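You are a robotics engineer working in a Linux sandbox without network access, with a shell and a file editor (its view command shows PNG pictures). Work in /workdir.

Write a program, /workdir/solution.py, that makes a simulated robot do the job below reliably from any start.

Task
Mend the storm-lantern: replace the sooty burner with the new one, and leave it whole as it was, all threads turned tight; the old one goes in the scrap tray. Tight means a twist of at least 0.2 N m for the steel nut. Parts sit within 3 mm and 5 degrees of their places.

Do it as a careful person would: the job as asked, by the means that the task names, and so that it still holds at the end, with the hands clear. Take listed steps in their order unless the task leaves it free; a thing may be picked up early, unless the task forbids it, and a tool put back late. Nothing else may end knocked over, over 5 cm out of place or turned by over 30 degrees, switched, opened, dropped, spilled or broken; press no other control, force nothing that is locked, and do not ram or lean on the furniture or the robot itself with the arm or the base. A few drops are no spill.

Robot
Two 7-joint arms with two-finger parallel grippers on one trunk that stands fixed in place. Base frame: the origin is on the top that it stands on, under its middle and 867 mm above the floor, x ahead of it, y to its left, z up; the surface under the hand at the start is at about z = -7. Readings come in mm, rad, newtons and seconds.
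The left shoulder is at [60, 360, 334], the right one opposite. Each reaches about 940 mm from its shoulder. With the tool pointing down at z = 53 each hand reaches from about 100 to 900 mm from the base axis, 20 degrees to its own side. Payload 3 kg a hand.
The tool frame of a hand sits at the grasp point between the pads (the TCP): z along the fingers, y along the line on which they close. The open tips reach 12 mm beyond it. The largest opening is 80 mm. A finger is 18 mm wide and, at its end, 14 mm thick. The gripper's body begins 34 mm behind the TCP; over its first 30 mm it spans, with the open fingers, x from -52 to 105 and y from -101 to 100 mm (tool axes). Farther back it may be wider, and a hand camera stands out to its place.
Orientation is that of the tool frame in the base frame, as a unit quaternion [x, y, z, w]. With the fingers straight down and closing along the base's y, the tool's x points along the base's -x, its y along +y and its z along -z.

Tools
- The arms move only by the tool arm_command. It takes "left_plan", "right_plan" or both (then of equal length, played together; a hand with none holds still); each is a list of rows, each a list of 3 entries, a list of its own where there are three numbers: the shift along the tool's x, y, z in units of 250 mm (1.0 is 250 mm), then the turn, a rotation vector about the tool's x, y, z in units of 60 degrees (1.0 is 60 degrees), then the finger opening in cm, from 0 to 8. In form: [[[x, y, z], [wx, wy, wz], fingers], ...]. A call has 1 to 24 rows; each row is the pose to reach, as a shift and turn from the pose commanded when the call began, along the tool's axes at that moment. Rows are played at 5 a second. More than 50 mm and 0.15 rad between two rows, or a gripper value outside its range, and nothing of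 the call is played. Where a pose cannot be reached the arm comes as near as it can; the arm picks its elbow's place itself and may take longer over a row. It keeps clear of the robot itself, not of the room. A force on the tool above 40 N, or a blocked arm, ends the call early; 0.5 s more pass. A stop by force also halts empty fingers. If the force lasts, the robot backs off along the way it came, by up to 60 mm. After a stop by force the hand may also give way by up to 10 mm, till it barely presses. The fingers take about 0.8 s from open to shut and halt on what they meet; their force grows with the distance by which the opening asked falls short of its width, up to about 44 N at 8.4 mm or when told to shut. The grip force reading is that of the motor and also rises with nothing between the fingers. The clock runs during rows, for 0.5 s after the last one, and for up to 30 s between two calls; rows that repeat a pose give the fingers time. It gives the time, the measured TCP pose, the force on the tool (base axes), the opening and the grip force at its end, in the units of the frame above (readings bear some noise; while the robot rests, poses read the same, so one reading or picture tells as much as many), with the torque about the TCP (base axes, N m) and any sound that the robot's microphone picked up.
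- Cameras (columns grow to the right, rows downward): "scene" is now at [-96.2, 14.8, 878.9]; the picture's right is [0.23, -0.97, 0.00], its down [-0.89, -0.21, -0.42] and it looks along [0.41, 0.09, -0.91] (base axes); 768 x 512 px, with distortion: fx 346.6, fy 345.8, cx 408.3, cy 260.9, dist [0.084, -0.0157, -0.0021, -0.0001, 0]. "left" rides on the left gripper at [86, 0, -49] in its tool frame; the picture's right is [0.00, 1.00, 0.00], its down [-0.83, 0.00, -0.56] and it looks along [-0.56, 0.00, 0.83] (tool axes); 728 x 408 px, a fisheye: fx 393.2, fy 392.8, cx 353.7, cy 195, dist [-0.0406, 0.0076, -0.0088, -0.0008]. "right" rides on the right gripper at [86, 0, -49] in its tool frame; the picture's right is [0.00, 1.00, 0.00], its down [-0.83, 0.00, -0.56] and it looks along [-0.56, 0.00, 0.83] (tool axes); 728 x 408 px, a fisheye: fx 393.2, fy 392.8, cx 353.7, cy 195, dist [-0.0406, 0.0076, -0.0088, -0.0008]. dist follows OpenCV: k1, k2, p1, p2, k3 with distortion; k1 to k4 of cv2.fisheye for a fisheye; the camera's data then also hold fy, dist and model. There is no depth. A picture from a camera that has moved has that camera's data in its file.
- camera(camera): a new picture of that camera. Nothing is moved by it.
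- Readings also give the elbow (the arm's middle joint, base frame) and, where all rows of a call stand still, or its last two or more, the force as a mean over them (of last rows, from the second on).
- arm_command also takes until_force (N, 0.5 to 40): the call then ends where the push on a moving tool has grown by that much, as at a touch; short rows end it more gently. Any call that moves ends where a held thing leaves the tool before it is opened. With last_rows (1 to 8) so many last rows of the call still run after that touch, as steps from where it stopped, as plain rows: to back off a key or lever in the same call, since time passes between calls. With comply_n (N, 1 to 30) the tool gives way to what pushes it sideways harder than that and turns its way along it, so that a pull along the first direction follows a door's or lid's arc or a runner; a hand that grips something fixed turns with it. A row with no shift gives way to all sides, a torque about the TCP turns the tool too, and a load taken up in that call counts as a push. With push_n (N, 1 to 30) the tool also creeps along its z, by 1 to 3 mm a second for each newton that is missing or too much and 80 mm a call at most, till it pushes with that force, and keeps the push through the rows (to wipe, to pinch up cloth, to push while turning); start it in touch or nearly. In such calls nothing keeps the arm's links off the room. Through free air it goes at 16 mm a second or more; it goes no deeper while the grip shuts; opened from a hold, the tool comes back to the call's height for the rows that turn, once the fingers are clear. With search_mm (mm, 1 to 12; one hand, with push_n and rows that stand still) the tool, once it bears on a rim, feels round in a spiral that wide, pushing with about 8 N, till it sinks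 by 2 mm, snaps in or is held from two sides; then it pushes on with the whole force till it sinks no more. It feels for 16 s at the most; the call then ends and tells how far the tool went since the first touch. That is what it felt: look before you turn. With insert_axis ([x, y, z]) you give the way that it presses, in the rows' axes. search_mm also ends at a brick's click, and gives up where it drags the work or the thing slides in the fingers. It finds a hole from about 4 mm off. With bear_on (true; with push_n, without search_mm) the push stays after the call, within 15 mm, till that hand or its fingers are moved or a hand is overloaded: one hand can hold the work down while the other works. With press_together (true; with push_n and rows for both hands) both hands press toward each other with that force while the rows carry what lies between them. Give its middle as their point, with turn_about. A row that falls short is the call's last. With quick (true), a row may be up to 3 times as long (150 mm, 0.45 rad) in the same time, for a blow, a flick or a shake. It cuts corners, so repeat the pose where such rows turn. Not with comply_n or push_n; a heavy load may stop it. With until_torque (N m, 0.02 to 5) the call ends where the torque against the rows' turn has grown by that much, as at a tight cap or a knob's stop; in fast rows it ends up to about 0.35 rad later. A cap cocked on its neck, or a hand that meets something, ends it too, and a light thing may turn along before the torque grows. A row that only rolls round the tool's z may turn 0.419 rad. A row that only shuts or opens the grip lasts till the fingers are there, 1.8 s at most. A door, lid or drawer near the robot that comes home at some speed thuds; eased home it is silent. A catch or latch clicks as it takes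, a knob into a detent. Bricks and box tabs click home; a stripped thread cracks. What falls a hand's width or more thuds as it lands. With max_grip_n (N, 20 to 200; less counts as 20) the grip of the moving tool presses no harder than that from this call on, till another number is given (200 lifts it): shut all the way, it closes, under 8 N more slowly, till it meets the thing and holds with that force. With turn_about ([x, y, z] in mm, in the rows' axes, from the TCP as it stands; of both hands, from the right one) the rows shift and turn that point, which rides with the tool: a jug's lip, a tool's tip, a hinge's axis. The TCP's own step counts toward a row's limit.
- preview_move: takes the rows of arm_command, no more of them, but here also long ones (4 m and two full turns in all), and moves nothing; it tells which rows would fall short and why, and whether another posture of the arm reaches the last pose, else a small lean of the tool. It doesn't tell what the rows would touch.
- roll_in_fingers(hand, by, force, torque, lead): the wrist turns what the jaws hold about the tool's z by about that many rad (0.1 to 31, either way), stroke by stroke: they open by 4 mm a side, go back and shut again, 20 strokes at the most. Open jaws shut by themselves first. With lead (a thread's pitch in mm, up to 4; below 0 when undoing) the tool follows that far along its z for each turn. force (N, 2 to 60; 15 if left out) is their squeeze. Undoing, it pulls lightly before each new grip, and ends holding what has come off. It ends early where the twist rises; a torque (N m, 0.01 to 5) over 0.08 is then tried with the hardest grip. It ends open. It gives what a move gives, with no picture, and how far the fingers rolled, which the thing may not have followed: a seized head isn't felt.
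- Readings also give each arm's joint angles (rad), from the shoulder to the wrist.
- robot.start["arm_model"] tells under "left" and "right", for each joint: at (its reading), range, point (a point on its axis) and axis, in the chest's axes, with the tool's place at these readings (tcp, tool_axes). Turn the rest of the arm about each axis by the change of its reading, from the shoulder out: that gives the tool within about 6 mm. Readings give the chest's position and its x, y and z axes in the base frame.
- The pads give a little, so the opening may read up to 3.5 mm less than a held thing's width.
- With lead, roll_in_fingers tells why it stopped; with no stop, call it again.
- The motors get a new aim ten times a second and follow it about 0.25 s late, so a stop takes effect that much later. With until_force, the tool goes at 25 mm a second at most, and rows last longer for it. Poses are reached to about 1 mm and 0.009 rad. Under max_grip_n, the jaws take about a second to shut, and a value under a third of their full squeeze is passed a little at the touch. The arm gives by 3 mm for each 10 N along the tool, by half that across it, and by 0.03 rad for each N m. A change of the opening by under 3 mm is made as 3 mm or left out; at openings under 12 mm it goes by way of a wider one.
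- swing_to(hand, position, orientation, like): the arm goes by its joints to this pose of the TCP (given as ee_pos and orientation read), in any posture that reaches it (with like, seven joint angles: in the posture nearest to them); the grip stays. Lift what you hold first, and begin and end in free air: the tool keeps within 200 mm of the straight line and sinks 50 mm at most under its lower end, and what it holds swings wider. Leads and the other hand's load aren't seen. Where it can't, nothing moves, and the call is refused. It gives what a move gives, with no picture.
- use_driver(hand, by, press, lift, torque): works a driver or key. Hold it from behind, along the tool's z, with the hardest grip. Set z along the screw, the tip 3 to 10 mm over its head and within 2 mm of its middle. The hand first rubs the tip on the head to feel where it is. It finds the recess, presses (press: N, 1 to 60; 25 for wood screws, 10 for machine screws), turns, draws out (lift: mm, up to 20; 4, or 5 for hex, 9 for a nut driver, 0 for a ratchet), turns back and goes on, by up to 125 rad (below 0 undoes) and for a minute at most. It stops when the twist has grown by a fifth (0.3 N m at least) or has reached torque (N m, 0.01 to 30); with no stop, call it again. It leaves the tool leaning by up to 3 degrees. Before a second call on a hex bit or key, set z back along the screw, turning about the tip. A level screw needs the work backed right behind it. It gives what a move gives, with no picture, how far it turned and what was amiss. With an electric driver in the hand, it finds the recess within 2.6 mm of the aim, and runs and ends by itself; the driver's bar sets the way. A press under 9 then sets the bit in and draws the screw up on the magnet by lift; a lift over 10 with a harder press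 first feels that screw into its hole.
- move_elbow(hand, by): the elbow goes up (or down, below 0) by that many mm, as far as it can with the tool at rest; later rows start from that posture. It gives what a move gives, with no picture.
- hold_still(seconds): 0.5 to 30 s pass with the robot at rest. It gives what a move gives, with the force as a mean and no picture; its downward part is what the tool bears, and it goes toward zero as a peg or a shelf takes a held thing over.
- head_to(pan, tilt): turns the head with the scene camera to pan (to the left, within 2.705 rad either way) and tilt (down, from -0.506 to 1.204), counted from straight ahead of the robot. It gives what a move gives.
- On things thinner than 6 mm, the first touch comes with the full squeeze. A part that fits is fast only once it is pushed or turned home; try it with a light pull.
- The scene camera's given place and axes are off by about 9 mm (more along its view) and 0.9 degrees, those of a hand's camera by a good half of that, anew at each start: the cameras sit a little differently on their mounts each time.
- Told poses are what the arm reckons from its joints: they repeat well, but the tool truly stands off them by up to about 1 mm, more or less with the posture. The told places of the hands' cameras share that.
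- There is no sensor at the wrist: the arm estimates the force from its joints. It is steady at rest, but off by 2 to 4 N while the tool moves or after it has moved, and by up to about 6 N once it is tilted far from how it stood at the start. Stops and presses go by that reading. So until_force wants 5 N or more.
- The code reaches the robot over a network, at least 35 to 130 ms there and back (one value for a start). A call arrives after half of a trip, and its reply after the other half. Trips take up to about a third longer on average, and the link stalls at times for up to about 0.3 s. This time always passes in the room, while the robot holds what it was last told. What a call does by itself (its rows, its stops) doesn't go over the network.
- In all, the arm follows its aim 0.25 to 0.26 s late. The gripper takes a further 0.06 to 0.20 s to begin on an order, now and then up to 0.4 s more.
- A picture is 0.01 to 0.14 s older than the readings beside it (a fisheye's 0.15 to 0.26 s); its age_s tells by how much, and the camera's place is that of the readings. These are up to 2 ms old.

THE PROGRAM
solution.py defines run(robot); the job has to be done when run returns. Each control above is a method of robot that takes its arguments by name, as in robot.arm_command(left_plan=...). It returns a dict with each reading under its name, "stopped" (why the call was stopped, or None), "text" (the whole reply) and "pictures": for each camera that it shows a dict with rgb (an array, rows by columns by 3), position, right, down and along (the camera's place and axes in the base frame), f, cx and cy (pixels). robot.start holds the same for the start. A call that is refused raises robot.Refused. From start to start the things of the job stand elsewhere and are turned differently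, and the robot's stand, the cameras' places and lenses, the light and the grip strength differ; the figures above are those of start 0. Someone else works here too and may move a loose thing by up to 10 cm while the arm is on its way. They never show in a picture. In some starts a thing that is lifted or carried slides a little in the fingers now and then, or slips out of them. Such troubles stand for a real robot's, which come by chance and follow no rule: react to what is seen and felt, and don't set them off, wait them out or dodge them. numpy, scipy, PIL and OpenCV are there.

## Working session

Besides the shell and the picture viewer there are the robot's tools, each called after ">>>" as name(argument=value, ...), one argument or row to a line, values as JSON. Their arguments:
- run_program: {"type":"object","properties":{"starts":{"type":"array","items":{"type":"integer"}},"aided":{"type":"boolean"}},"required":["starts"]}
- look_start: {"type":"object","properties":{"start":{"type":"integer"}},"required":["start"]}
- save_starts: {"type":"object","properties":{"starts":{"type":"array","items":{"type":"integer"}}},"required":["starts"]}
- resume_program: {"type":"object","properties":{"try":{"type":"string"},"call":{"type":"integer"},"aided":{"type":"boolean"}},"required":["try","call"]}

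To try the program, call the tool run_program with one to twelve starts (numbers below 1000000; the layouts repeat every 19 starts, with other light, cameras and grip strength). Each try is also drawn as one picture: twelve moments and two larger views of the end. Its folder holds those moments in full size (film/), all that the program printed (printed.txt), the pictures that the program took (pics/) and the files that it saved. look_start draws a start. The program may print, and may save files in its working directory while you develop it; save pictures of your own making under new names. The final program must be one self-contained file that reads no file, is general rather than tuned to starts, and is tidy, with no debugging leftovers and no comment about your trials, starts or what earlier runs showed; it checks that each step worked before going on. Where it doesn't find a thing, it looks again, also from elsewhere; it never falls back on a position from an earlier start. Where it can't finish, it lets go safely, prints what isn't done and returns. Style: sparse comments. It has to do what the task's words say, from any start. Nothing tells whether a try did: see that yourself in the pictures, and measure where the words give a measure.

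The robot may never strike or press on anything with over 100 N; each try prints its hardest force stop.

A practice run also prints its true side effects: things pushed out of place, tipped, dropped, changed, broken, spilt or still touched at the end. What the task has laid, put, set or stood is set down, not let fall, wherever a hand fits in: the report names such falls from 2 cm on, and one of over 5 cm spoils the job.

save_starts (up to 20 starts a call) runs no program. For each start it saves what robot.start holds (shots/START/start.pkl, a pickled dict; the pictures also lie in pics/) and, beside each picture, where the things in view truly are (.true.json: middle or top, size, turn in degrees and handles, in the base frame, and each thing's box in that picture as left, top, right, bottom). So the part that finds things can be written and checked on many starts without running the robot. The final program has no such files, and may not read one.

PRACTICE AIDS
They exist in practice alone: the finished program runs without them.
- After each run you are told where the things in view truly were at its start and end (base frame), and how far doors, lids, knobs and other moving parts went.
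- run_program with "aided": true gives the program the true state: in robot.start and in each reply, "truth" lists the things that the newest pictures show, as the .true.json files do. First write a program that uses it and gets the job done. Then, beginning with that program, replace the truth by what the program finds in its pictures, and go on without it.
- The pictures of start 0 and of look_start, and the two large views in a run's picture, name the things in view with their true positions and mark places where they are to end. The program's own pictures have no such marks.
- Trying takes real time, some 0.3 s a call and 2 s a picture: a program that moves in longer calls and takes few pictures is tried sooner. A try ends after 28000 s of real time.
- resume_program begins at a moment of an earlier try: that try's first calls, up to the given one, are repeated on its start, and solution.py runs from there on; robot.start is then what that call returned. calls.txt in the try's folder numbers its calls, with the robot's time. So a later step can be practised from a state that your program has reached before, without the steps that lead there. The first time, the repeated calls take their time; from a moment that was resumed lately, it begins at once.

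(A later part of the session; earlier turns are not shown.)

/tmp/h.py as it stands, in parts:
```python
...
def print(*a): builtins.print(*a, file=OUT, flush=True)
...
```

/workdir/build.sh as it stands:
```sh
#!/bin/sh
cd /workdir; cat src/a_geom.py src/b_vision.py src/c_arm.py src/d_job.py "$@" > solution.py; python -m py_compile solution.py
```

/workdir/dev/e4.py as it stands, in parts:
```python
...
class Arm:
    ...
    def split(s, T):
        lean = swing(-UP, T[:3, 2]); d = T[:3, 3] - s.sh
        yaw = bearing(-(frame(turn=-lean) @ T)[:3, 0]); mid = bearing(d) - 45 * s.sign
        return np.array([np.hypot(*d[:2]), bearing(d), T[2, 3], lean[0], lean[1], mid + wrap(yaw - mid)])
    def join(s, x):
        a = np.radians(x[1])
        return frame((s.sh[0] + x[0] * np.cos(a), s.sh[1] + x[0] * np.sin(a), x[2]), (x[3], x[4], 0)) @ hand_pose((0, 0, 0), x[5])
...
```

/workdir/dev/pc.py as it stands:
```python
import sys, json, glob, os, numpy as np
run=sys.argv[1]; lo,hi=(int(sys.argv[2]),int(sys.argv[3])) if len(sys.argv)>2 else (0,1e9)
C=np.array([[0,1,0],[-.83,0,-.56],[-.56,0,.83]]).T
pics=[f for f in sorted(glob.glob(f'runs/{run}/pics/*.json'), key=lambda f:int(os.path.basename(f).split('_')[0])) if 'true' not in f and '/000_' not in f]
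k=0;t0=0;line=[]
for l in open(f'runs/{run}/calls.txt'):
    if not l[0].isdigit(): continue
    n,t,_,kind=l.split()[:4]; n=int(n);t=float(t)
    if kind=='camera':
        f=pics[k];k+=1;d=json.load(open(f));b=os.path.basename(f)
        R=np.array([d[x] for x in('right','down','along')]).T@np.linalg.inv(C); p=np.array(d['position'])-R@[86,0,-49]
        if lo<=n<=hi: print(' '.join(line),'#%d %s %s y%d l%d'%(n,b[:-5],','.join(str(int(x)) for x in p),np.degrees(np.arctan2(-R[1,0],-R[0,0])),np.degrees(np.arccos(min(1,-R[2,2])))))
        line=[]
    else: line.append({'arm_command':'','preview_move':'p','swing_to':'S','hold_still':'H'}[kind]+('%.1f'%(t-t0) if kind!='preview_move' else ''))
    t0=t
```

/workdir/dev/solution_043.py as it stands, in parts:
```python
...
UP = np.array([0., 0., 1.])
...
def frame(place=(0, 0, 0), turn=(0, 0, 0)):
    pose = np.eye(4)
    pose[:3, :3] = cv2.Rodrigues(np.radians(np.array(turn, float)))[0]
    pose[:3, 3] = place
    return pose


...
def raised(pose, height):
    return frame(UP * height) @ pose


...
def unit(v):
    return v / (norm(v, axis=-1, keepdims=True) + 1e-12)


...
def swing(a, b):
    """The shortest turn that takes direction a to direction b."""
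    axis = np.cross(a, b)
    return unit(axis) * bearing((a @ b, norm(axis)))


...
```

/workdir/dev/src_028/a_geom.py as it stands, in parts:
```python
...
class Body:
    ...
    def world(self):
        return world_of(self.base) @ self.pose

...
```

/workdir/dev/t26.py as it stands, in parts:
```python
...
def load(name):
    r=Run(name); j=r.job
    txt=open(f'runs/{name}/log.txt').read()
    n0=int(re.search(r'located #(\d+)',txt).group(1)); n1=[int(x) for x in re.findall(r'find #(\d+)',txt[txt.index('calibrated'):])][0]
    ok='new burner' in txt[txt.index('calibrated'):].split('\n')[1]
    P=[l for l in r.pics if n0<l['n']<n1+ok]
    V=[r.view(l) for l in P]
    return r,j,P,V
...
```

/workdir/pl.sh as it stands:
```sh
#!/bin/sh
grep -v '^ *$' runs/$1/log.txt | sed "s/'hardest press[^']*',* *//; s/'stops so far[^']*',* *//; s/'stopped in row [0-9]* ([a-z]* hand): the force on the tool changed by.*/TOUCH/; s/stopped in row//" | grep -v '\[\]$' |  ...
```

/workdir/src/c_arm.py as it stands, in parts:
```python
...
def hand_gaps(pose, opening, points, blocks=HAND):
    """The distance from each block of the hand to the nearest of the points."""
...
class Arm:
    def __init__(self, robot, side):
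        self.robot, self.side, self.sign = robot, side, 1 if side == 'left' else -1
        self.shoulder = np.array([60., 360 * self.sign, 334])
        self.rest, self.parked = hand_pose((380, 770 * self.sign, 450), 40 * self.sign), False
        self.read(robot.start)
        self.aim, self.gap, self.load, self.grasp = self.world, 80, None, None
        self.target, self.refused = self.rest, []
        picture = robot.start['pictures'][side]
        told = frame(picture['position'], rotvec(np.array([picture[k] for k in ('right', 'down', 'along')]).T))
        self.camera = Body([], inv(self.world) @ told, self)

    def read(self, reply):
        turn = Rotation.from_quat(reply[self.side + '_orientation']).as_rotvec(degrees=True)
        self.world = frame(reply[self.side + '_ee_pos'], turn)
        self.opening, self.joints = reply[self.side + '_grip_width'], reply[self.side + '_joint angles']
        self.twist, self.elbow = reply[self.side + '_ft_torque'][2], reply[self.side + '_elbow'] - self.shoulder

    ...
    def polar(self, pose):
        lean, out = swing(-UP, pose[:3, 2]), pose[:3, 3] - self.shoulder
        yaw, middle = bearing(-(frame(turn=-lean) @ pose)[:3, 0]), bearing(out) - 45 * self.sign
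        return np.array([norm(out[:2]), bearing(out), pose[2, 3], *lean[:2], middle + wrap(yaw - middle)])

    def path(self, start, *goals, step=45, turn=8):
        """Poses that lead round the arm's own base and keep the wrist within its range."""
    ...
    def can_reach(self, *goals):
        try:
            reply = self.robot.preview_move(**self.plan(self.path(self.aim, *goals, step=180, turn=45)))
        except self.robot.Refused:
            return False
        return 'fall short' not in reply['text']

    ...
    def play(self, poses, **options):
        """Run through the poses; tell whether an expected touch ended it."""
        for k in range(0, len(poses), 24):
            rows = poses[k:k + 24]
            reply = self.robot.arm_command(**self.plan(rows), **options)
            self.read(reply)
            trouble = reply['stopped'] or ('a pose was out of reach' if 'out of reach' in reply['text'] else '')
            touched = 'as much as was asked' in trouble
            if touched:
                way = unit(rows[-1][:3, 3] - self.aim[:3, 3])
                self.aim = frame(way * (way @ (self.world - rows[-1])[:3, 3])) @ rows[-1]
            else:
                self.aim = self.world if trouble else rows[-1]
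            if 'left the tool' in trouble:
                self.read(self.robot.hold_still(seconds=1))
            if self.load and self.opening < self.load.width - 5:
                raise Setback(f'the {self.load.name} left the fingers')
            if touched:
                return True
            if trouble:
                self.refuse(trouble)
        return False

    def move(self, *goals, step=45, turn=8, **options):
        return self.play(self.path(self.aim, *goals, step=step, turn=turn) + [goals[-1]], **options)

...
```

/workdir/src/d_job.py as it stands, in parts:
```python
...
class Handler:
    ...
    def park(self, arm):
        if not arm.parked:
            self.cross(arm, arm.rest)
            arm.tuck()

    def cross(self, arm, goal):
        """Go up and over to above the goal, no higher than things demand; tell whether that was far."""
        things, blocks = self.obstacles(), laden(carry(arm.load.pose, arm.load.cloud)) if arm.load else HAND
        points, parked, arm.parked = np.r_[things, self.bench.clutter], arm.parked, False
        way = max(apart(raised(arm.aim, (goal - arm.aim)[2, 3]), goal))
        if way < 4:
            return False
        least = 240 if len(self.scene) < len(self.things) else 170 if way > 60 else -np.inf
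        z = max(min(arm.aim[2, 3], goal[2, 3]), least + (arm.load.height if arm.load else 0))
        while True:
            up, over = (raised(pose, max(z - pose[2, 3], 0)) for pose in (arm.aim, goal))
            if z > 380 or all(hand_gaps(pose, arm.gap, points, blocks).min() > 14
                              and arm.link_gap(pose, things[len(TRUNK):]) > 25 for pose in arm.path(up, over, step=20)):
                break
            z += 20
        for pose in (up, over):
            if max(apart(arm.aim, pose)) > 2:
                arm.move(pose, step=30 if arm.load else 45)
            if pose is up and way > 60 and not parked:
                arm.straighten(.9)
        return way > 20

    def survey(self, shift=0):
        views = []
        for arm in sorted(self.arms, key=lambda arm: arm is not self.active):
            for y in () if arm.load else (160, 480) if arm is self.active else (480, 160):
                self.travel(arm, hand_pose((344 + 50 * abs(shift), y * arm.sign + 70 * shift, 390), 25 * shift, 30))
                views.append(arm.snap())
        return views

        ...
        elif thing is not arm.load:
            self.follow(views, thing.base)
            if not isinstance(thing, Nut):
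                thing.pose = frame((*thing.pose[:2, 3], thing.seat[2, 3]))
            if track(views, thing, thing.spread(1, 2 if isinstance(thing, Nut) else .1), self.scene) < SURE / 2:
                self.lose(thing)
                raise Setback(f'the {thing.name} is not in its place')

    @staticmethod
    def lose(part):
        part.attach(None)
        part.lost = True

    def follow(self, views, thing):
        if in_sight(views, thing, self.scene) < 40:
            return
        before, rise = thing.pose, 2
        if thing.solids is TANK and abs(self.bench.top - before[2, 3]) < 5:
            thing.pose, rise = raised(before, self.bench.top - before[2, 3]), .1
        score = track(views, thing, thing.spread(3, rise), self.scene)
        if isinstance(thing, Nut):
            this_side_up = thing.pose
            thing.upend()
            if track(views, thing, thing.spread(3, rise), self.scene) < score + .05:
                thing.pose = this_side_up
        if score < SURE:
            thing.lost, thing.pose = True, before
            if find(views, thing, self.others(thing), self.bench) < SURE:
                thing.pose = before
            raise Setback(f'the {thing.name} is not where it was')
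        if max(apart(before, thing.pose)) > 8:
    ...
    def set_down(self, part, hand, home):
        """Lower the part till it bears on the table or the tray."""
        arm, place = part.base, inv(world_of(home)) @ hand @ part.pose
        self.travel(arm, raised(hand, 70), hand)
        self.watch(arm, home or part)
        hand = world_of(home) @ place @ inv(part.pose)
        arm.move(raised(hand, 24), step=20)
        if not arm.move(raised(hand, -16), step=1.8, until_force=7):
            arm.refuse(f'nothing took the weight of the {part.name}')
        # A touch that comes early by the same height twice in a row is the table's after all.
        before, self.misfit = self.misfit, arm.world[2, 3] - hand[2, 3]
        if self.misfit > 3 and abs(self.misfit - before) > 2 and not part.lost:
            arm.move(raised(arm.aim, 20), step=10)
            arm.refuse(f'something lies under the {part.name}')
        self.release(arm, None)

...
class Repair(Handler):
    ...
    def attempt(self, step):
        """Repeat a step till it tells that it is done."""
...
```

View /workdir/runs/043_start124/film.png

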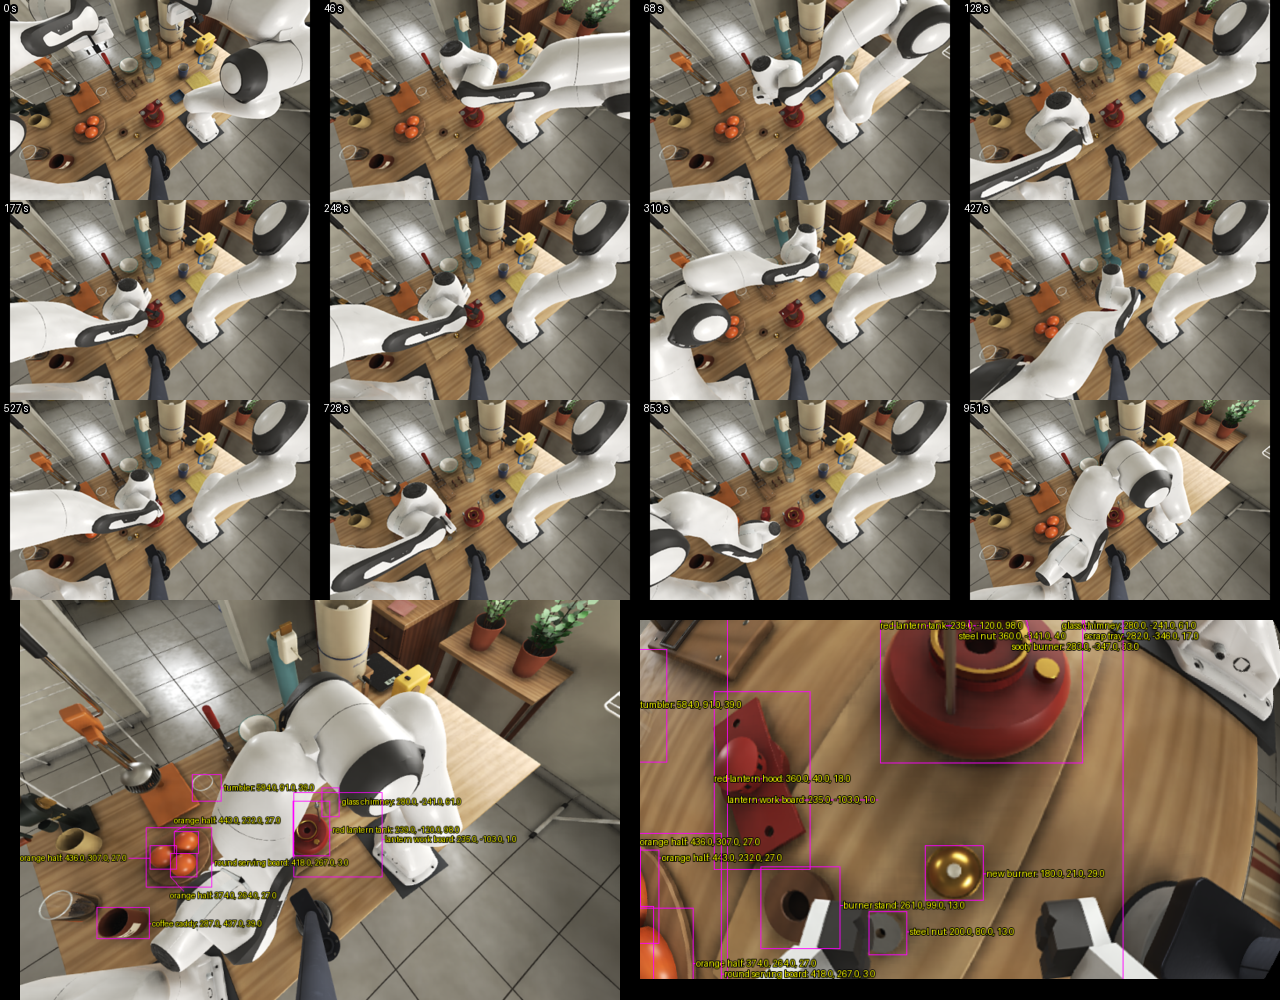

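```bash
cd /workdir && diff dev/solution_030.py solution.py | grep -c . ; diff dev/solution_030.py solution.py | head -30 | cut -c1-140; grep -l "passed its limit" runs/0[1-4]*/printed.txt runs/0[1-4]*/log.txt | while read f; do echo -n "${f:5:12} $(grep -o -m2 'stopped in row [0-9]*' $f | tr '\n' ' ' | sed 's/stopped in//g'); "; done; echo; for s in 127 128 129; do echo $s; python dev/pc.py 043_start$s 60 520 | awk '{split($(NF-2),p,","); if (p[3]<100) print}' | cut -c1-110; done
cat > solution.py <<'E'
def run(robot):
    print('\n'.join(l for l in robot.start['text'].split('\n') if not l.startswith(('chest', 'head', 'left_w', 'left_f', 'left_g'))))
E
```

```text
54
1365c1365
<         yield 'make sure that the sooty burner is still in the tray', self.scrap
---
>         yield 'put the sooty burner back in the tray if it had to make way', self.scrap
1614,1615c1614,1640
<         """Turn in short steps, pressing the lantern onto the table, till the twist has been felt for a while."""
<         arm, angle = self.grip_nut(nut, -1, 200, short=True)
---
>         """Turn in short steps, pressing the lantern onto the table, till the twist lasts or the nut stalls under it:
>         then its corners pry the fingers apart, or the lantern turns along."""
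>         twists, pried = [], 0
>         for _ in range(3):
>             arm, angle = self.grip_nut(nut, -1, 200, short=True)
>             arm.move(raised(arm.aim, -4))
>             idle, stood = arm.twist, self.lantern.pose
>             for _ in range(angle // 10):  # ends well short of the hood's cap
>                 opening = arm.opening
>                 arm.revolve(-8, turn=4)
>                 twists.append(arm.twist - idle)
>                 felt = sum(twist > TIGHT for twist in twists)
>                 pried += max(arm.opening - opening, 0)
>                 _, self.lantern.pose = max(self.drags([arm.snap()], nut.centre), key=FIRST)
>                 tight = felt > (0 if pried > .35 else 12) or apart(stood, self.lantern.pose)[1] > 4
>                 if tight:
>                     break
>             self.leave_nut(arm, nut)
>             if tight:
>                 print(f'A nut took a twist of {max(twists):.2f} N m')
>                 self.watch(arm, nut)
>                 return nut.sunk > THREAD - 1.5
014_start1/p  row 10  row 7 ; 031_start81/ ; 032_start103  row 3 ; 033_start103  row 3 ; 039_start109  row 15 ; 039_start117  row 3 ; 042_start117  row 3  row 3 ; 043_start127  row 16 ; 043_start128  row 16 ; 043_start129  row 16 ; 016_start26/  row 12  row 8 ; 016_start29/  row 11  row 13 ; 016_start34/  row 12  row 12 ; 016_start35/  row 12  row 14 ; 016_start36/  row 11  row 13 ; 019_start46/  row 11  row 5 ; 019_start49/  row 11  row 11 ; 020_start53/  row 4  row 15 ; 037_start102  row 16  row 16 ; 
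127
26.4 5.5 2.2 S0.8 5.6 1.8 p 2.2 #99 119_right 181,177,53 y48 l29
1.1 1.0 1.0 1.8 1.6 1.6 6.2 3.6 p 1.6 #110 131_right 341,178,83 y150 l29
2.0 3.9 1.1 1.4 #115 137_right 324,187,43 y150 l29
4.9 5.4 1.2 p 1.8 #208 239_right 259,258,87 y60 l2
2.2 3.9 1.2 1.4 #213 245_right 258,258,54 y60 l2
5.7 5.4 1.6 p 2.0 #300 337_right 299,340,79 y30 l2
2.1 3.7 6.2 1.6 p 1.6 #307 345_right 338,239,79 y30 l2
2.2 4.0 1.2 1.4 #312 350_right 338,239,45 y30 l2
3.0 4.0 p 1.8 #330 369_right 359,-179,79 y-29 l2
2.2 3.7 1.1 1.5 #335 374_right 359,-178,46 y-29 l2
1.4 1.0 1.0 1.8 1.6 1.6 #381 422_left 224,-6,89 y-120 l2
2.2 4.0 1.2 1.4 #391 433_left 269,-245,76 y-87 l2
4.2 3.2 p 1.8 #396 438_left 338,181,61 y-23 l2
2.5 #411 454_left 225,-5,93 y-120 l2
2.8 5.4 S1.2 4.2 p 2.6 #449 493_right 357,-180,45 y-29 l2
4.5 2.2 p 2.0 #473 518_right 259,258,54 y54 l2
128
4.8 3.7 p 1.8 #177 207_left 220,79,87 y-60 l2
2.4 3.8 5.6 4.6 p 1.1 S1.2 p 1.9 #187 218_left 220,79,87 y150 l2
2.2 3.8 1.2 1.4 #192 223_left 221,79,54 y150 l2
4.6 p 1.0 S1.3 S1.6 S2.6 2.8 p 1.8 #307 346_left 360,79,79 y30 l2
2.2 3.7 1.3 1.4 #312 352_left 358,79,45 y29 l2
2.8 3.7 p 2.0 #328 368_left 378,-300,80 y30 l10
2.1 4.1 1.3 1.4 #333 374_left 372,-303,46 y30 l10
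1.4 1.0 1.0 1.8 1.8 1.6 #367 409_left 242,-85,87 y-116 l2
2.1 4.2 1.2 1.5 #377 420_left 256,-255,74 y-150 l2
5.2 5.4 2.6 S1.7 5.5 1.4 p 1.7 #386 429_right 267,148,69 y35 l2
2.4 #399 443_right 242,-86,92 y135 l2
6.3 S1.1 6.4 2.8 p 2.4 #438 483_left 376,-303,43 y30 l10
5.2 1.6 p 2.0 #466 512_left 219,81,54 y-59 l2
11.8 #476 523_right 256,140,53 y59 l10
129
21.4 4.1 S1.4 S1.6 p 5.4 2.7 #106 130_left 376,362,46 y-179 l20
1.1 2.0 1.7 1.6 5.4 4.0 p 1.0 S1.4 S2.1 p 2.4 #119 144_left 280,-18,92 y-150 l48
1.9 3.9 1.1 1.4 #124 150_left 257,-32,46 y-150 l48
3.2 5.3 1.0 S0.9 5.5 2.4 p 1.0 S1.3 S1.7 p 2.8 #137 164_right 282,-18,58 y-149 l3
1.1 2.0 1.8 1.5 4.7 5.3 2.2 p 5.2 #147 176_right 280,-20,93 y-29 l50
1.8 4.0 1.1 1.4 #152 181_right 303,-34,45 y-29 l50
5.5 p 1.0 S1.2 S1.4 S2.0 5.4 1.1 p 1.8 #252 288_right 299,-79,89 y60 l2
2.1 3.8 1.2 1.4 #257 294_right 299,-80,55 y60 l2
6.1 5.4 2.8 p 1.0 S1.3 p 2.2 #370 412_right 360,-119,79 y0 l2
2.2 3.6 6.5 p #375 418_right 359,-79,80 y0 l2
2.1 3.8 1.1 1.4 #380 423_right 359,-80,46 y0 l2
3.2 2.0 p 1.8 #402 445_right 200,-19,90 y59 l2
2.0 3.7 1.4 1.4 #407 451_right 199,-19,56 y59 l2
1.4 2.0 1.7 1.6 #444 489_right 231,152,89 y110 l2
2.1 4.0 1.2 1.3 #454 499_right 249,-131,57 y121 l50
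4.5 2.4 p 1.6 #459 505_right 280,-20,71 y156 l2
2.6 #470 516_right 231,151,95 y110 l2
3.5 p 1.8 #504 551_right 200,-19,56 y60 l2
```

>>> resume_program(
  try="043_start124",
  call=501,
)

```text
start 124: the program ran to its end; ended at 919 s after 0 calls; force stops 0; side effects: none; picture: runs/044_start124/film.png
truly, at the start (base frame, mm): red lantern tank middle [238.0, -118.0, 98.0], turned -83.0 degrees; new burner middle [189.0, 36.0, 29.0], turned 93.0 degrees; glass chimney middle [238.0, -118.0, 110.0], turned -83.0 degrees; red lantern hood middle [238.0, -118.0, 178.0], turned -83.0 degrees; steel nut middle [232.0, -63.0, 178.0], turned -83.0 degrees; steel nut middle [244.0, -173.0, 178.0], turned -83.0 degrees; sooty burner middle [238.0, -118.0, 67.0], turned -83.0 degrees; scrap top [282.0, -346.0, 10.0], turned -87.0 degrees; nut cracker lever middle [639.0, -45.0, 203.0], turned to -75.0 degrees (shut -75.0, open 4.0); pressing cup middle [632.0, 226.0, 198.0], slid to 82.0 (shut 0.0, open 82.0); filter tap middle [584.0, -602.0, 184.0], turned to 0.0 degrees (shut 0.0, open 90.0); soda maker head middle [719.0, -369.0, 323.0], turned to 80.0 degrees (shut 0.0, open 80.0); filter top middle [723.0, -589.0, 347.0], turned -85.0 degrees; gas button middle [774.0, -364.0, 331.0], slid to -0.0 (shut 0.0, open 5.0); nut cracker middle [586.0, -49.0, 34.0], turned -85.0 degrees; soda bottle middle [544.0, -264.0, 97.0], turned -85.0 degrees
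truly, at the end (base frame, mm): red lantern tank middle [239.0, -120.0, 98.0], turned -82.0 degrees; new burner middle [180.0, 21.0, 29.0], turned -141.0 degrees; glass chimney middle [280.0, -241.0, 61.0], turned -168.0 degrees; red lantern hood middle [360.0, 40.0, 18.0], turned -30.0 degrees; steel nut middle [360.0, -341.0, 4.0], turned -92.0 degrees; steel nut middle [200.0, 80.0, 13.0], turned 62.0 degrees; sooty burner middle [283.0, -347.0, 33.0], turned -11.0 degrees; scrap top [282.0, -346.0, 10.0], turned -87.0 degrees; burner stand middle [261.0, 99.0, 13.0], turned -87.0 degrees; lantern work board middle [235.0, -103.0, 1.0], turned -87.0 degrees; orange half middle [374.0, 264.0, 27.0], turned -85.0 degrees; orange half middle [443.0, 232.0, 27.0], turned -85.0 degrees; round serving board middle [418.0, 267.0, 3.0], turned -85.0 degrees; orange half middle [436.0, 307.0, 27.0], turned -85.0 degrees; coffee caddy middle [287.0, 437.0, 39.0], turned -85.0 degrees; scrap tray middle [282.0, -346.0, 17.0], turned -87.0 degrees
truly, parts that move: nut cracker lever turns from -75 (shut) to 4 (open) degrees: -75 at the start, -75 to -75 on the way, -75 at the end; pressing cup slides from 0 (shut) to 82 (open) mm: 82 at the start, 82 to 82 on the way, 82 at the end; filter tap turns from 0 (shut) to 90 (open) degrees: 0 at the start, 0 to 0 on the way, 0 at the end; soda maker head turns from 0 (shut) to 80 (open) degrees: 80 at the start, 80 to 80 on the way, 80 at the end; gas button slides from 0 (shut) to 5 (open) mm: -0 at the start, -0 to -0 on the way, -0 at the end; wind-up lamp switch turns from -11 (shut) to 11 (open) degrees: -11 at the start, -11 to -11 on the way, -11 at the end
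clock: 918.8
left_ee_pos: [380.1, 769.7, 449.9]
left_orientation: [-0.34, 0.94, 0.0, 0.002]
left_joint angles: [0.51, -0.482, -1.175, 1.904, -0.445, 1.447, 0.133]
left_elbow: [-5.9, 484.1, 629.1]
right_ee_pos: [166.4, 43.8, 150.5]
right_orientation: [0.784, -0.454, 0.366, 0.211]
right_wrist_force: [-0.1, 1.8, 2.0]
right_ft_torque: [0.0, 0.09, -0.14]
right_grip_width: 48.3
right_finger_force: 0.1
right_joint angles: [1.262, 0.356, 0.258, 2.145, -0.504, 1.478, -0.281]
right_elbow: [96.1, -178.0, 603.0]
right hand out of reach, approached as far as the arm can: row 1 (row 1: the arm would meet the other arm; short by 45.0 mm and 0.0 rad)
right joints allow a turn about the tool's z of: [2.443, -3.491]
```

```bash
cd /workdir && ./build.sh && grep -n -B4 -A8 "passed its limit" runs/037_start102/log.txt | sed 's/\[ */[/g; s/  */ /g' | cut -c1-230 | head -20; python - <<'E'
import pickle,numpy as np
L=pickle.load(open('/workdir/runs/037_start102/log.pkl','rb'))
for i,l in enumerate(L):
    if l['kind']=='call' and l['args'].get('until_force')==7 and len(list(v for k,v in l['args'].items() if k.endswith('plan'))[0])>20:
        r=l['rep'];s=l['side'];p=[x for x in L[:i] if x['kind']=='call'][-1]['rep']
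        print(l['n'],np.round(np.subtract(r[s+'_ee_pos'],p[s+'_ee_pos']),1),r[s+'_wrist_force'],r[s+'_ft_torque'],p[s+'_grip_width'],r[s+'_grip_width'],r[s+'_finger_force'],(r['stopped'] or '')[:75])
E
```

```text
198- 840.5 swing l [2.1 0.5 -1. 1.8 0.4 1.1 0.8] [241 -239 265] 
199- 842.0 swing l [1.8 0.3 -0.5 1.8 0.2 1. 1. ] [242 -238 265] 
200- 843.6 swing l [1.3 0.3 -0. 1.9 0. 1. 1.1] [241 -238 265] 
201- 849.0 watch #573 l nut [301 101 72] err [-0.1 0. -0.2] s0.75 rel [-0.5 0. 0.2]
202: 854.9 #575 left [299.2 100.1 11. ] f [-1.2, -0.6, -0.5] ['stopped in row 16 (left hand): the force on the tool passed its limit at 40 N (the readings are from after the']
203:Trying again: stopped in row 16 (left hand): the force on the tool passed its limit at 40 N (the readings are from after the stop); the commanded pose is now the measured one
204- 867.0 swing l [1.2 -0.5 -0.4 2.8 -0.3 0.8 -1.6] [300 100 225] 
205- 868.3 swing l [0.9 -0.4 -0.1 2.8 -0.1 0.8 -1.7] [300 100 225] 
206- 870.1 watch #584 l nut [300 101 73] err [-0.5 -0.7 -1. ] s0.68 rel [-0.8 0.1 0.4]
207- 876.2 #586 left [300.7 99.9 10.7] f [-2.0, 0.4, 2.6] ['stopped in row 16 (left hand): the force on the tool changed by as much as was asked; the commanded pose now l']
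208- 878.8 watch #589 l nut [301 100 3] err [-0.8 -0.1 -0.6] s0.74
209- 878.8 DONE #589 unscrew ['nut'] real 1341
210- 890.2 swing l [0.5 -0.5 -1.2 1.9 -0.4 1.5 0.1] [380 769 450] 
211-The lantern is mended
476 [ -0.4  -0.3 -23.9] [0.8, -1.6, -1.2] [0.16, 0.13, -0.13] 26.5 26.5 26.7 stopped in row 16 (left hand): the force on the tool changed by as much as 
575 [  0.2   0.1 -23.3] [-1.2, -0.6, -0.5] [0.05, -0.15, -0.02] 25.8 25.8 25.9 stopped in row 16 (left hand): the force on the tool passed its limit at 40
586 [  0.3  -0.3 -23.8] [-2.0, 0.4, 2.6] [0.1, -0.13, 0.04] 25.8 25.8 26.1 stopped in row 16 (left hand): the force on the tool changed by as much as 
```

```bash
cd /workdir && ./build.sh && md5sum solution.py dev/solution_043.py && python - <<'E'
def edit(p,pairs):
    s=open(p).read()
    for a,b in pairs:
        assert s.count(a)==1,a
        s=s.replace(a,b)
    open(p,'w').write(s)
edit('src/c_arm.py',[
("        self.target, self.refused = self.rest, []\n","        self.target, self.refused, self.fell_short = self.rest, [], False\n"),
("""            trouble = reply['stopped'] or ('a pose was out of reach' if 'out of reach' in reply['text'] else '')
""","""            self.fell_short = 'out of reach' in reply['text']
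            trouble = reply['stopped'] or ('a pose was out of reach' if self.fell_short else '')
""")])
edit('src/d_job.py',[
("""        points, parked, arm.parked = np.r_[things, self.bench.clutter], arm.parked, False
""","""        points, parked, arm.parked = np.r_[things, self.bench.clutter], arm.parked, False
        if arm.fell_short:
            self.back_out(arm, points, blocks)
"""),
("""    def survey(self, shift=0):
""",'''    @staticmethod
    def back_out(arm, points, blocks):
        """Leave the edge of the arm's reach for the easiest pose near by to which the way is clear."""
        place, inward = arm.aim[:3, 3], unit((arm.shoulder - arm.aim[:3, 3]) * (1, 1, 0))
        righted = [frame(place, share * swing(arm.aim[:3, 2], -UP)) @ frame(-place) @ arm.aim for share in (0, .5, 1)]
        poses = [frame(inward * shift + UP * rise) @ pose
                 for pose, shift, rise in product(righted, (0, 30, 70, -30), (10, 50, 100))]
        least = min(14, .8 * hand_gaps(arm.aim, arm.gap, points, blocks).min())
        for pose in sorted(poses, key=arm.strain):
            way = arm.path(arm.aim, pose, step=10, turn=4)
            if all(hand_gaps(at, arm.gap, points, blocks).min() > least for at in way) and arm.can_reach(pose):
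                return arm.move(pose, step=20, turn=5)

    def survey(self, shift=0):
'''),
("""        if not arm.move(raised(hand, -16), step=1.8, until_force=7):
""","""        if not any(arm.move(raised(hand, z), step=step, until_force=7) for z, step in ((6, 1.8), (-15, .95))):
""")])
E
./build.sh && awk 'length>120' solution.py; sed -n 31,88p solution.py; cat dev/reopen2.py | head -50; grep -n "class Bench" -A14 solution.py
```

```text
6553802c7a706efb4eb10313c0fc2e3f  solution.py
6553802c7a706efb4eb10313c0fc2e3f  dev/solution_043.py
# ---------------------------------------------------------------- geometry

def frame(place=(0, 0, 0), turn=(0, 0, 0)):
    pose = np.eye(4)
    pose[:3, :3] = cv2.Rodrigues(np.radians(np.array(turn, float)))[0]
    pose[:3, 3] = place
    return pose


def carry(pose, points):
    return np.asarray(points, float) @ pose[:3, :3].T + pose[:3, 3]


def raised(pose, height):
    return frame(UP * height) @ pose


def backed(pose, distance):
    return pose @ frame(-UP * distance)


def turned(pose, angle):
    """The pose turned about the vertical through its own origin."""
    return frame(pose[:3, 3], UP * angle) @ frame(-pose[:3, 3]) @ pose


def hand_pose(place, yaw=0, pitch=0):
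    """Fingers down; a positive pitch lifts the camera's side of the hand."""
    return frame(place, UP * yaw) @ frame(turn=(0, 180 + pitch, 0))


def unit(v):
    return v / (norm(v, axis=-1, keepdims=True) + 1e-12)


def bearing(v):
    return np.degrees(np.arctan2(v[1], v[0]))


def wrap(angle, span=360):
    return (angle + span / 2) % span - span / 2


def swing(a, b):
    """The shortest turn that takes direction a to direction b."""
    axis = np.cross(a, b)
    return unit(axis) * bearing((a @ b, norm(axis)))


def rotvec(pose):
    return Rotation.from_matrix(pose[:3, :3]).as_rotvec(degrees=True)


def apart(a, b):
    """Distance and angle between two poses."""
    return norm(a[:3, 3] - b[:3, 3]), norm(rotvec(inv(a) @ b))




def exp_steps(self):
    yield 'a', self.draw_back
    yield 'b', self.get_bearings
    yield 'c', partial(self.tighten, self.nuts[0] if self.nuts[0].centre[1] < self.nuts[1].centre[1] else self.nuts[1])
def exp_run(robot):
    job = Repair(robot)
    job.attempt(job.draw_back); job.attempt(job.get_bearings)
    near, far = sorted(job.nuts, key=lambda n: n.centre[1])
    job.attempt(partial(job.tighten, near))
    for _ in range(9):
        job.attempt(partial(job.tighten, far))
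plain_run = exp_run
633:class Bench:
634-    """The table: where the work board lies, what is bare wood, and where other things may stand."""
635-
636-    def __init__(self):
637-        self.board, self.top, self.table, self.clutter = frame(), 0., 0., np.zeros((0, 3))
638-        self.bare, self.likely = ~ON_ROBOT, 1. * ~ON_ROBOT
639-
640-    def chart(self, views, scene, lantern):
641-        self.top = lantern.world[2, 3]
642-        self.table = self.top + BOARD[0, 2]
643-        tones = [view.tones(scene) for view in views]
644-        odd = [morph(morph((np.abs(t @ HUE) > .06) | (np.abs(t[..., 1]) > .2) | (t[..., 2] < -.9), cv2.MORPH_OPEN, 1),
645-                     cv2.MORPH_CLOSE, 8) + 0 * t[..., 0] for t in tones]
646-        self.fit_board(views, [np.where(o[..., None] == 0, t, np.nan) for t, o in zip(tones, odd)], scene)
647-
```

```bash
cd /workdir && python - <<'E'
def edit(p,pairs):
    s=open(p).read()
    for a,b in pairs:
        assert s.count(a)==1,a
        s=s.replace(a,b)
    open(p,'w').write(s)
edit('src/c_arm.py',[
("self.target, self.refused, self.fell_short = self.rest, [], False","self.target, self.refused, self.shortfalls = self.rest, [], 0"),
("self.fell_short = 'out of reach' in reply['text']","self.shortfalls = self.shortfalls + 1 if 'out of reach' in reply['text'] else 0"),
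("if self.fell_short else ''","if self.shortfalls else ''")])
edit('src/d_job.py',[
("if arm.fell_short:","if arm.shortfalls > 1:"),
("""        righted = [frame(place, share * swing(arm.aim[:3, 2], -UP)) @ frame(-place) @ arm.aim for share in (0, .5, 1)]
        poses = [frame(inward * shift + UP * rise) @ pose
                 for pose, shift, rise in product(righted, (0, 30, 70, -30), (10, 50, 100))]
""","""        righting = swing(arm.aim[:3, 2], -UP)
        poses = [frame(place + inward * shift + UP * (rise + 60 * share), righting * share) @ frame(-place) @ arm.aim
                 for share, shift, rise in product((0, .5, 1), (0, 30, 70, -30), (10, 50))]
""")])
E
cat > dev/exp_b.py <<'E'


def run(robot):
    job = Repair(robot)
    left, right = job.arms
    left.parked, job.active, right.gap = True, right, 48
    job.bench.top, job.bench.table = 5.5, -3.5
    for thing, place, yaw in ((job.lantern, (239, -120, 5.5), -82), (job.new, (180, 21, 5.5), 0), (job.chimney, (280, -241, 5.5), 0),
                              (job.hood, (360, 40, -3.5), -30), (job.nuts[0], (360, -341, -3.5), 0), (job.nuts[1], (200, 80, 5.5), 0),
                              (job.tray, (282, -346, 5.5), -87), (job.sooty, (283, -347, 9.5), 0)):
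        thing.pose, thing.base, thing.lost = frame(place, UP * yaw), None, False

    def step():
        try:
            job.park(right)
        finally:
            print(np.round(right.polar(right.world)), right.shortfalls)
        return True
    job.attempt(step)
    print('parked', right.world[:3, 3])
E
./build.sh && awk 'length>120' solution.py; grep -n -i "fell_short\|shortfalls" solution.py; ./build.sh dev/exp_b.py && tail -3 solution.py
```

```text
736:        self.target, self.refused, self.shortfalls = self.rest, [], 0
822:            self.shortfalls = self.shortfalls + 1 if 'out of reach' in reply['text'] else 0
823:            trouble = reply['stopped'] or ('a pose was out of reach' if self.shortfalls else '')
1017:        if arm.shortfalls > 1:
        return True
    job.attempt(step)
    print('parked', right.world[:3, 3])
```

>>> resume_program(
  try="043_start124",
  call=501,
)

```text
start 124: the program crashed; ended at 919 s after 0 calls; force stops 0; side effects: none; picture: runs/045_start124/film.png
truly, at the start (base frame, mm): red lantern tank middle [238.0, -118.0, 98.0], turned -83.0 degrees; new burner middle [189.0, 36.0, 29.0], turned 93.0 degrees; glass chimney middle [238.0, -118.0, 110.0], turned -83.0 degrees; red lantern hood middle [238.0, -118.0, 178.0], turned -83.0 degrees; steel nut middle [232.0, -63.0, 178.0], turned -83.0 degrees; steel nut middle [244.0, -173.0, 178.0], turned -83.0 degrees; sooty burner middle [238.0, -118.0, 67.0], turned -83.0 degrees; scrap top [282.0, -346.0, 10.0], turned -87.0 degrees; nut cracker lever middle [639.0, -45.0, 203.0], turned to -75.0 degrees (shut -75.0, open 4.0); pressing cup middle [632.0, 226.0, 198.0], slid to 82.0 (shut 0.0, open 82.0); filter tap middle [584.0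, -602.0, 184.0], turned to 0.0 degrees (shut 0.0, open 90.0); soda maker head middle [719.0, -369.0, 323.0], turned to 80.0 degrees (shut 0.0, open 80.0); filter top middle [723.0, -589.0, 347.0], turned -85.0 degrees; gas button middle [774.0, -364.0, 331.0], slid to -0.0 (shut 0.0, open 5.0); nut cracker middle [586.0, -49.0, 34.0], turned -85.0 degrees; soda bottle middle [544.0, -264.0, 97.0], turned -85.0 degrees
truly, at the end (base frame, mm): red lantern tank middle [239.0, -120.0, 98.0], turned -82.0 degrees; new burner middle [180.0, 21.0, 29.0], turned -141.0 degrees; glass chimney middle [280.0, -241.0, 61.0], turned -168.0 degrees; red lantern hood middle [360.0, 40.0, 18.0], turned -30.0 degrees; steel nut middle [360.0, -341.0, 4.0], turned -92.0 degrees; steel nut middle [200.0, 80.0, 13.0], turned 62.0 degrees; sooty burner middle [283.0, -347.0, 33.0], turned -11.0 degrees; scrap top [282.0, -346.0, 10.0], turned -87.0 degrees; burner stand middle [261.0, 99.0, 13.0], turned -87.0 degrees; lantern work board middle [235.0, -103.0, 1.0], turned -87.0 degrees; orange half middle [374.0, 264.0, 27.0], turned -85.0 degrees; orange half middle [443.0, 232.0, 27.0], turned -85.0 degrees; round serving board middle [418.0, 267.0, 3.0], turned -85.0 degrees; orange half middle [436.0, 307.0, 27.0], turned -85.0 degrees; coffee caddy middle [287.0, 437.0, 39.0], turned -85.0 degrees; scrap tray middle [282.0, -346.0, 17.0], turned -87.0 degrees
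truly, parts that move: nut cracker lever turns from -75 (shut) to 4 (open) degrees: -75 at the start, -75 to -75 on the way, -75 at the end; pressing cup slides from 0 (shut) to 82 (open) mm: 82 at the start, 82 to 82 on the way, 82 at the end; filter tap turns from 0 (shut) to 90 (open) degrees: 0 at the start, 0 to 0 on the way, 0 at the end; soda maker head turns from 0 (shut) to 80 (open) degrees: 80 at the start, 80 to 80 on the way, 80 at the end; gas button slides from 0 (shut) to 5 (open) mm: -0 at the start, -0 to -0 on the way, -0 at the end
Traceback (most recent call last):
  File "solution.py", line 1723, in run
    job = Repair(robot)
  File "solution.py", line 1368, in __init__
    super().__init__(robot, [self.lantern, self.tray, self.new, *fitted])
    ~~~~~~~~~~~~~~~~^^^^^^^^^^^^^^^^^^^^^^^^^^^^^^^^^^^^^^^^^^^^^^^^^^^^^
  File "solution.py", line 946, in __init__
    self.arms, self.things, self.bench = [Arm(robot, 'left'), Arm(robot, 'right')], things, Bench()
                                          ~~~^^^^^^^^^^^^^^^
  File "solution.py", line 737, in __init__
    picture = robot.start['pictures'][side]
              ~~~~~~~~~~~~~~~~~~~~~~~^^^^^^
KeyError: 'left'
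```

```bash
cd /workdir && sed -i "s/^    job = Repair(robot)$/    robot.start['pictures'] = {s: robot.camera(camera=s)['pictures'][s] for s in ('left', 'right')}\n    job = Repair(robot)/" dev/exp_b.py && ./build.sh dev/exp_b.py && tail -21 solution.py | head -5
```

```text
def run(robot):
    robot.start['pictures'] = {s: robot.camera(camera=s)['pictures'][s] for s in ('left', 'right')}
    job = Repair(robot)
```

>>> resume_program(
  try="043_start124",
  call=501,
)

```text
start 124: the program ran to its end; ended at 932 s after 9 calls; force stops 0; side effects: none; picture: runs/046_start124/film.png
truly, at the start (base frame, mm): red lantern tank middle [238.0, -118.0, 98.0], turned -83.0 degrees; new burner middle [189.0, 36.0, 29.0], turned 93.0 degrees; glass chimney middle [238.0, -118.0, 110.0], turned -83.0 degrees; red lantern hood middle [238.0, -118.0, 178.0], turned -83.0 degrees; steel nut middle [232.0, -63.0, 178.0], turned -83.0 degrees; steel nut middle [244.0, -173.0, 178.0], turned -83.0 degrees; sooty burner middle [238.0, -118.0, 67.0], turned -83.0 degrees; scrap top [282.0, -346.0, 10.0], turned -87.0 degrees; nut cracker lever middle [639.0, -45.0, 203.0], turned to -75.0 degrees (shut -75.0, open 4.0); pressing cup middle [632.0, 226.0, 198.0], slid to 82.0 (shut 0.0, open 82.0); filter tap middle [584.0, -602.0, 184.0], turned to 0.0 degrees (shut 0.0, open 90.0); soda maker head middle [719.0, -369.0, 323.0], turned to 80.0 degrees (shut 0.0, open 80.0); filter top middle [723.0, -589.0, 347.0], turned -85.0 degrees; gas button middle [774.0, -364.0, 331.0], slid to -0.0 (shut 0.0, open 5.0); nut cracker middle [586.0, -49.0, 34.0], turned -85.0 degrees; soda bottle middle [544.0, -264.0, 97.0], turned -85.0 degrees
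truly, at the end (base frame, mm): red lantern tank middle [239.0, -120.0, 98.0], turned -82.0 degrees; new burner middle [180.0, 21.0, 29.0], turned -141.0 degrees; glass chimney middle [280.0, -241.0, 61.0], turned -168.0 degrees; red lantern hood middle [360.0, 40.0, 18.0], turned -30.0 degrees; steel nut middle [360.0, -341.0, 4.0], turned -92.0 degrees; steel nut middle [200.0, 80.0, 13.0], turned 62.0 degrees; sooty burner middle [283.0, -347.0, 33.0], turned -11.0 degrees; scrap top [282.0, -346.0, 10.0], turned -87.0 degrees; wind-up lamp switch middle [550.0, -785.0, 129.0], turned to -11.0 degrees (shut -11.0, open 11.0); filter tap middle [584.0, -602.0, 184.0], turned to 0.0 degrees (shut 0.0, open 90.0); water jug middle [404.0, -707.0, 72.0], turned 65.0 degrees; filter top middle [723.0, -589.0, 347.0], turned -85.0 degrees; wind-up lamp middle [552.0, -815.0, 62.0], turned -85.0 degrees
truly, parts that move: nut cracker lever turns from -75 (shut) to 4 (open) degrees: -75 at the start, -75 to -75 on the way, -75 at the end; pressing cup slides from 0 (shut) to 82 (open) mm: 82 at the start, 82 to 82 on the way, 82 at the end; filter tap turns from 0 (shut) to 90 (open) degrees: 0 at the start, 0 to 0 on the way, 0 at the end; soda maker head turns from 0 (shut) to 80 (open) degrees: 80 at the start, 80 to 80 on the way, 80 at the end; gas button slides from 0 (shut) to 5 (open) mm: -0 at the start, -0 to -0 on the way, -0 at the end; wind-up lamp switch turns from -11 (shut) to 11 (open) degrees: -11 at the start, -11 to -11 on the way, -11 at the end
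[418.  75. 150. -43. -25. 120.] 1
Trying again: a pose was out of reach
[418.  75. 150. -43. -25. 120.] 2
Trying again: a pose was out of reach
[520. -52. 450.  -0.  -0. -40.] 0
parked [ 380.1 -769.6  449.7]
```

```bash
cd /workdir && ./build.sh && awk 'length>120' solution.py; grep -n -i -E "truth|debug|hook|open\(|pickle|imwrite" solution.py; grep -c "^def run" solution.py; diff dev/solution_043.py solution.py; cp solution.py dev/solution_047.py; md5sum solution.py; python -c "import solution; print('imports')"
```

```text
1
736c736
<         self.target, self.refused = self.rest, []
---
>         self.target, self.refused, self.shortfalls = self.rest, [], 0
822c822,823
<             trouble = reply['stopped'] or ('a pose was out of reach' if 'out of reach' in reply['text'] else '')
---
>             self.shortfalls = self.shortfalls + 1 if 'out of reach' in reply['text'] else 0
>             trouble = reply['stopped'] or ('a pose was out of reach' if self.shortfalls else '')
1015a1017,1018
>         if arm.shortfalls > 1:
>             self.back_out(arm, points, blocks)
1033a1037,1049
>     @staticmethod
>     def back_out(arm, points, blocks):
>         """Leave the edge of the arm's reach for the easiest pose near by to which the way is clear."""
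>         place, inward = arm.aim[:3, 3], unit((arm.shoulder - arm.aim[:3, 3]) * (1, 1, 0))
>         righting = swing(arm.aim[:3, 2], -UP)
>         poses = [frame(place + inward * shift + UP * (rise + 60 * share), righting * share) @ frame(-place) @ arm.aim
>                  for share, shift, rise in product((0, .5, 1), (0, 30, 70, -30), (10, 50))]
>         least = min(14, .8 * hand_gaps(arm.aim, arm.gap, points, blocks).min())
>         for pose in sorted(poses, key=arm.strain):
>             way = arm.path(arm.aim, pose, step=10, turn=4)
>             if all(hand_gaps(at, arm.gap, points, blocks).min() > least for at in way) and arm.can_reach(pose):
>                 return arm.move(pose, step=20, turn=5)
> 
1318c1334
<         if not arm.move(raised(hand, -16), step=1.8, until_force=7):
---
>         if not any(arm.move(raised(hand, z), step=step, until_force=7) for z, step in ((6, 1.8), (-15, .95))):
ec52aa7e5bf1a4b28a67bdd4fe6b7cb0  solution.py
imports
```

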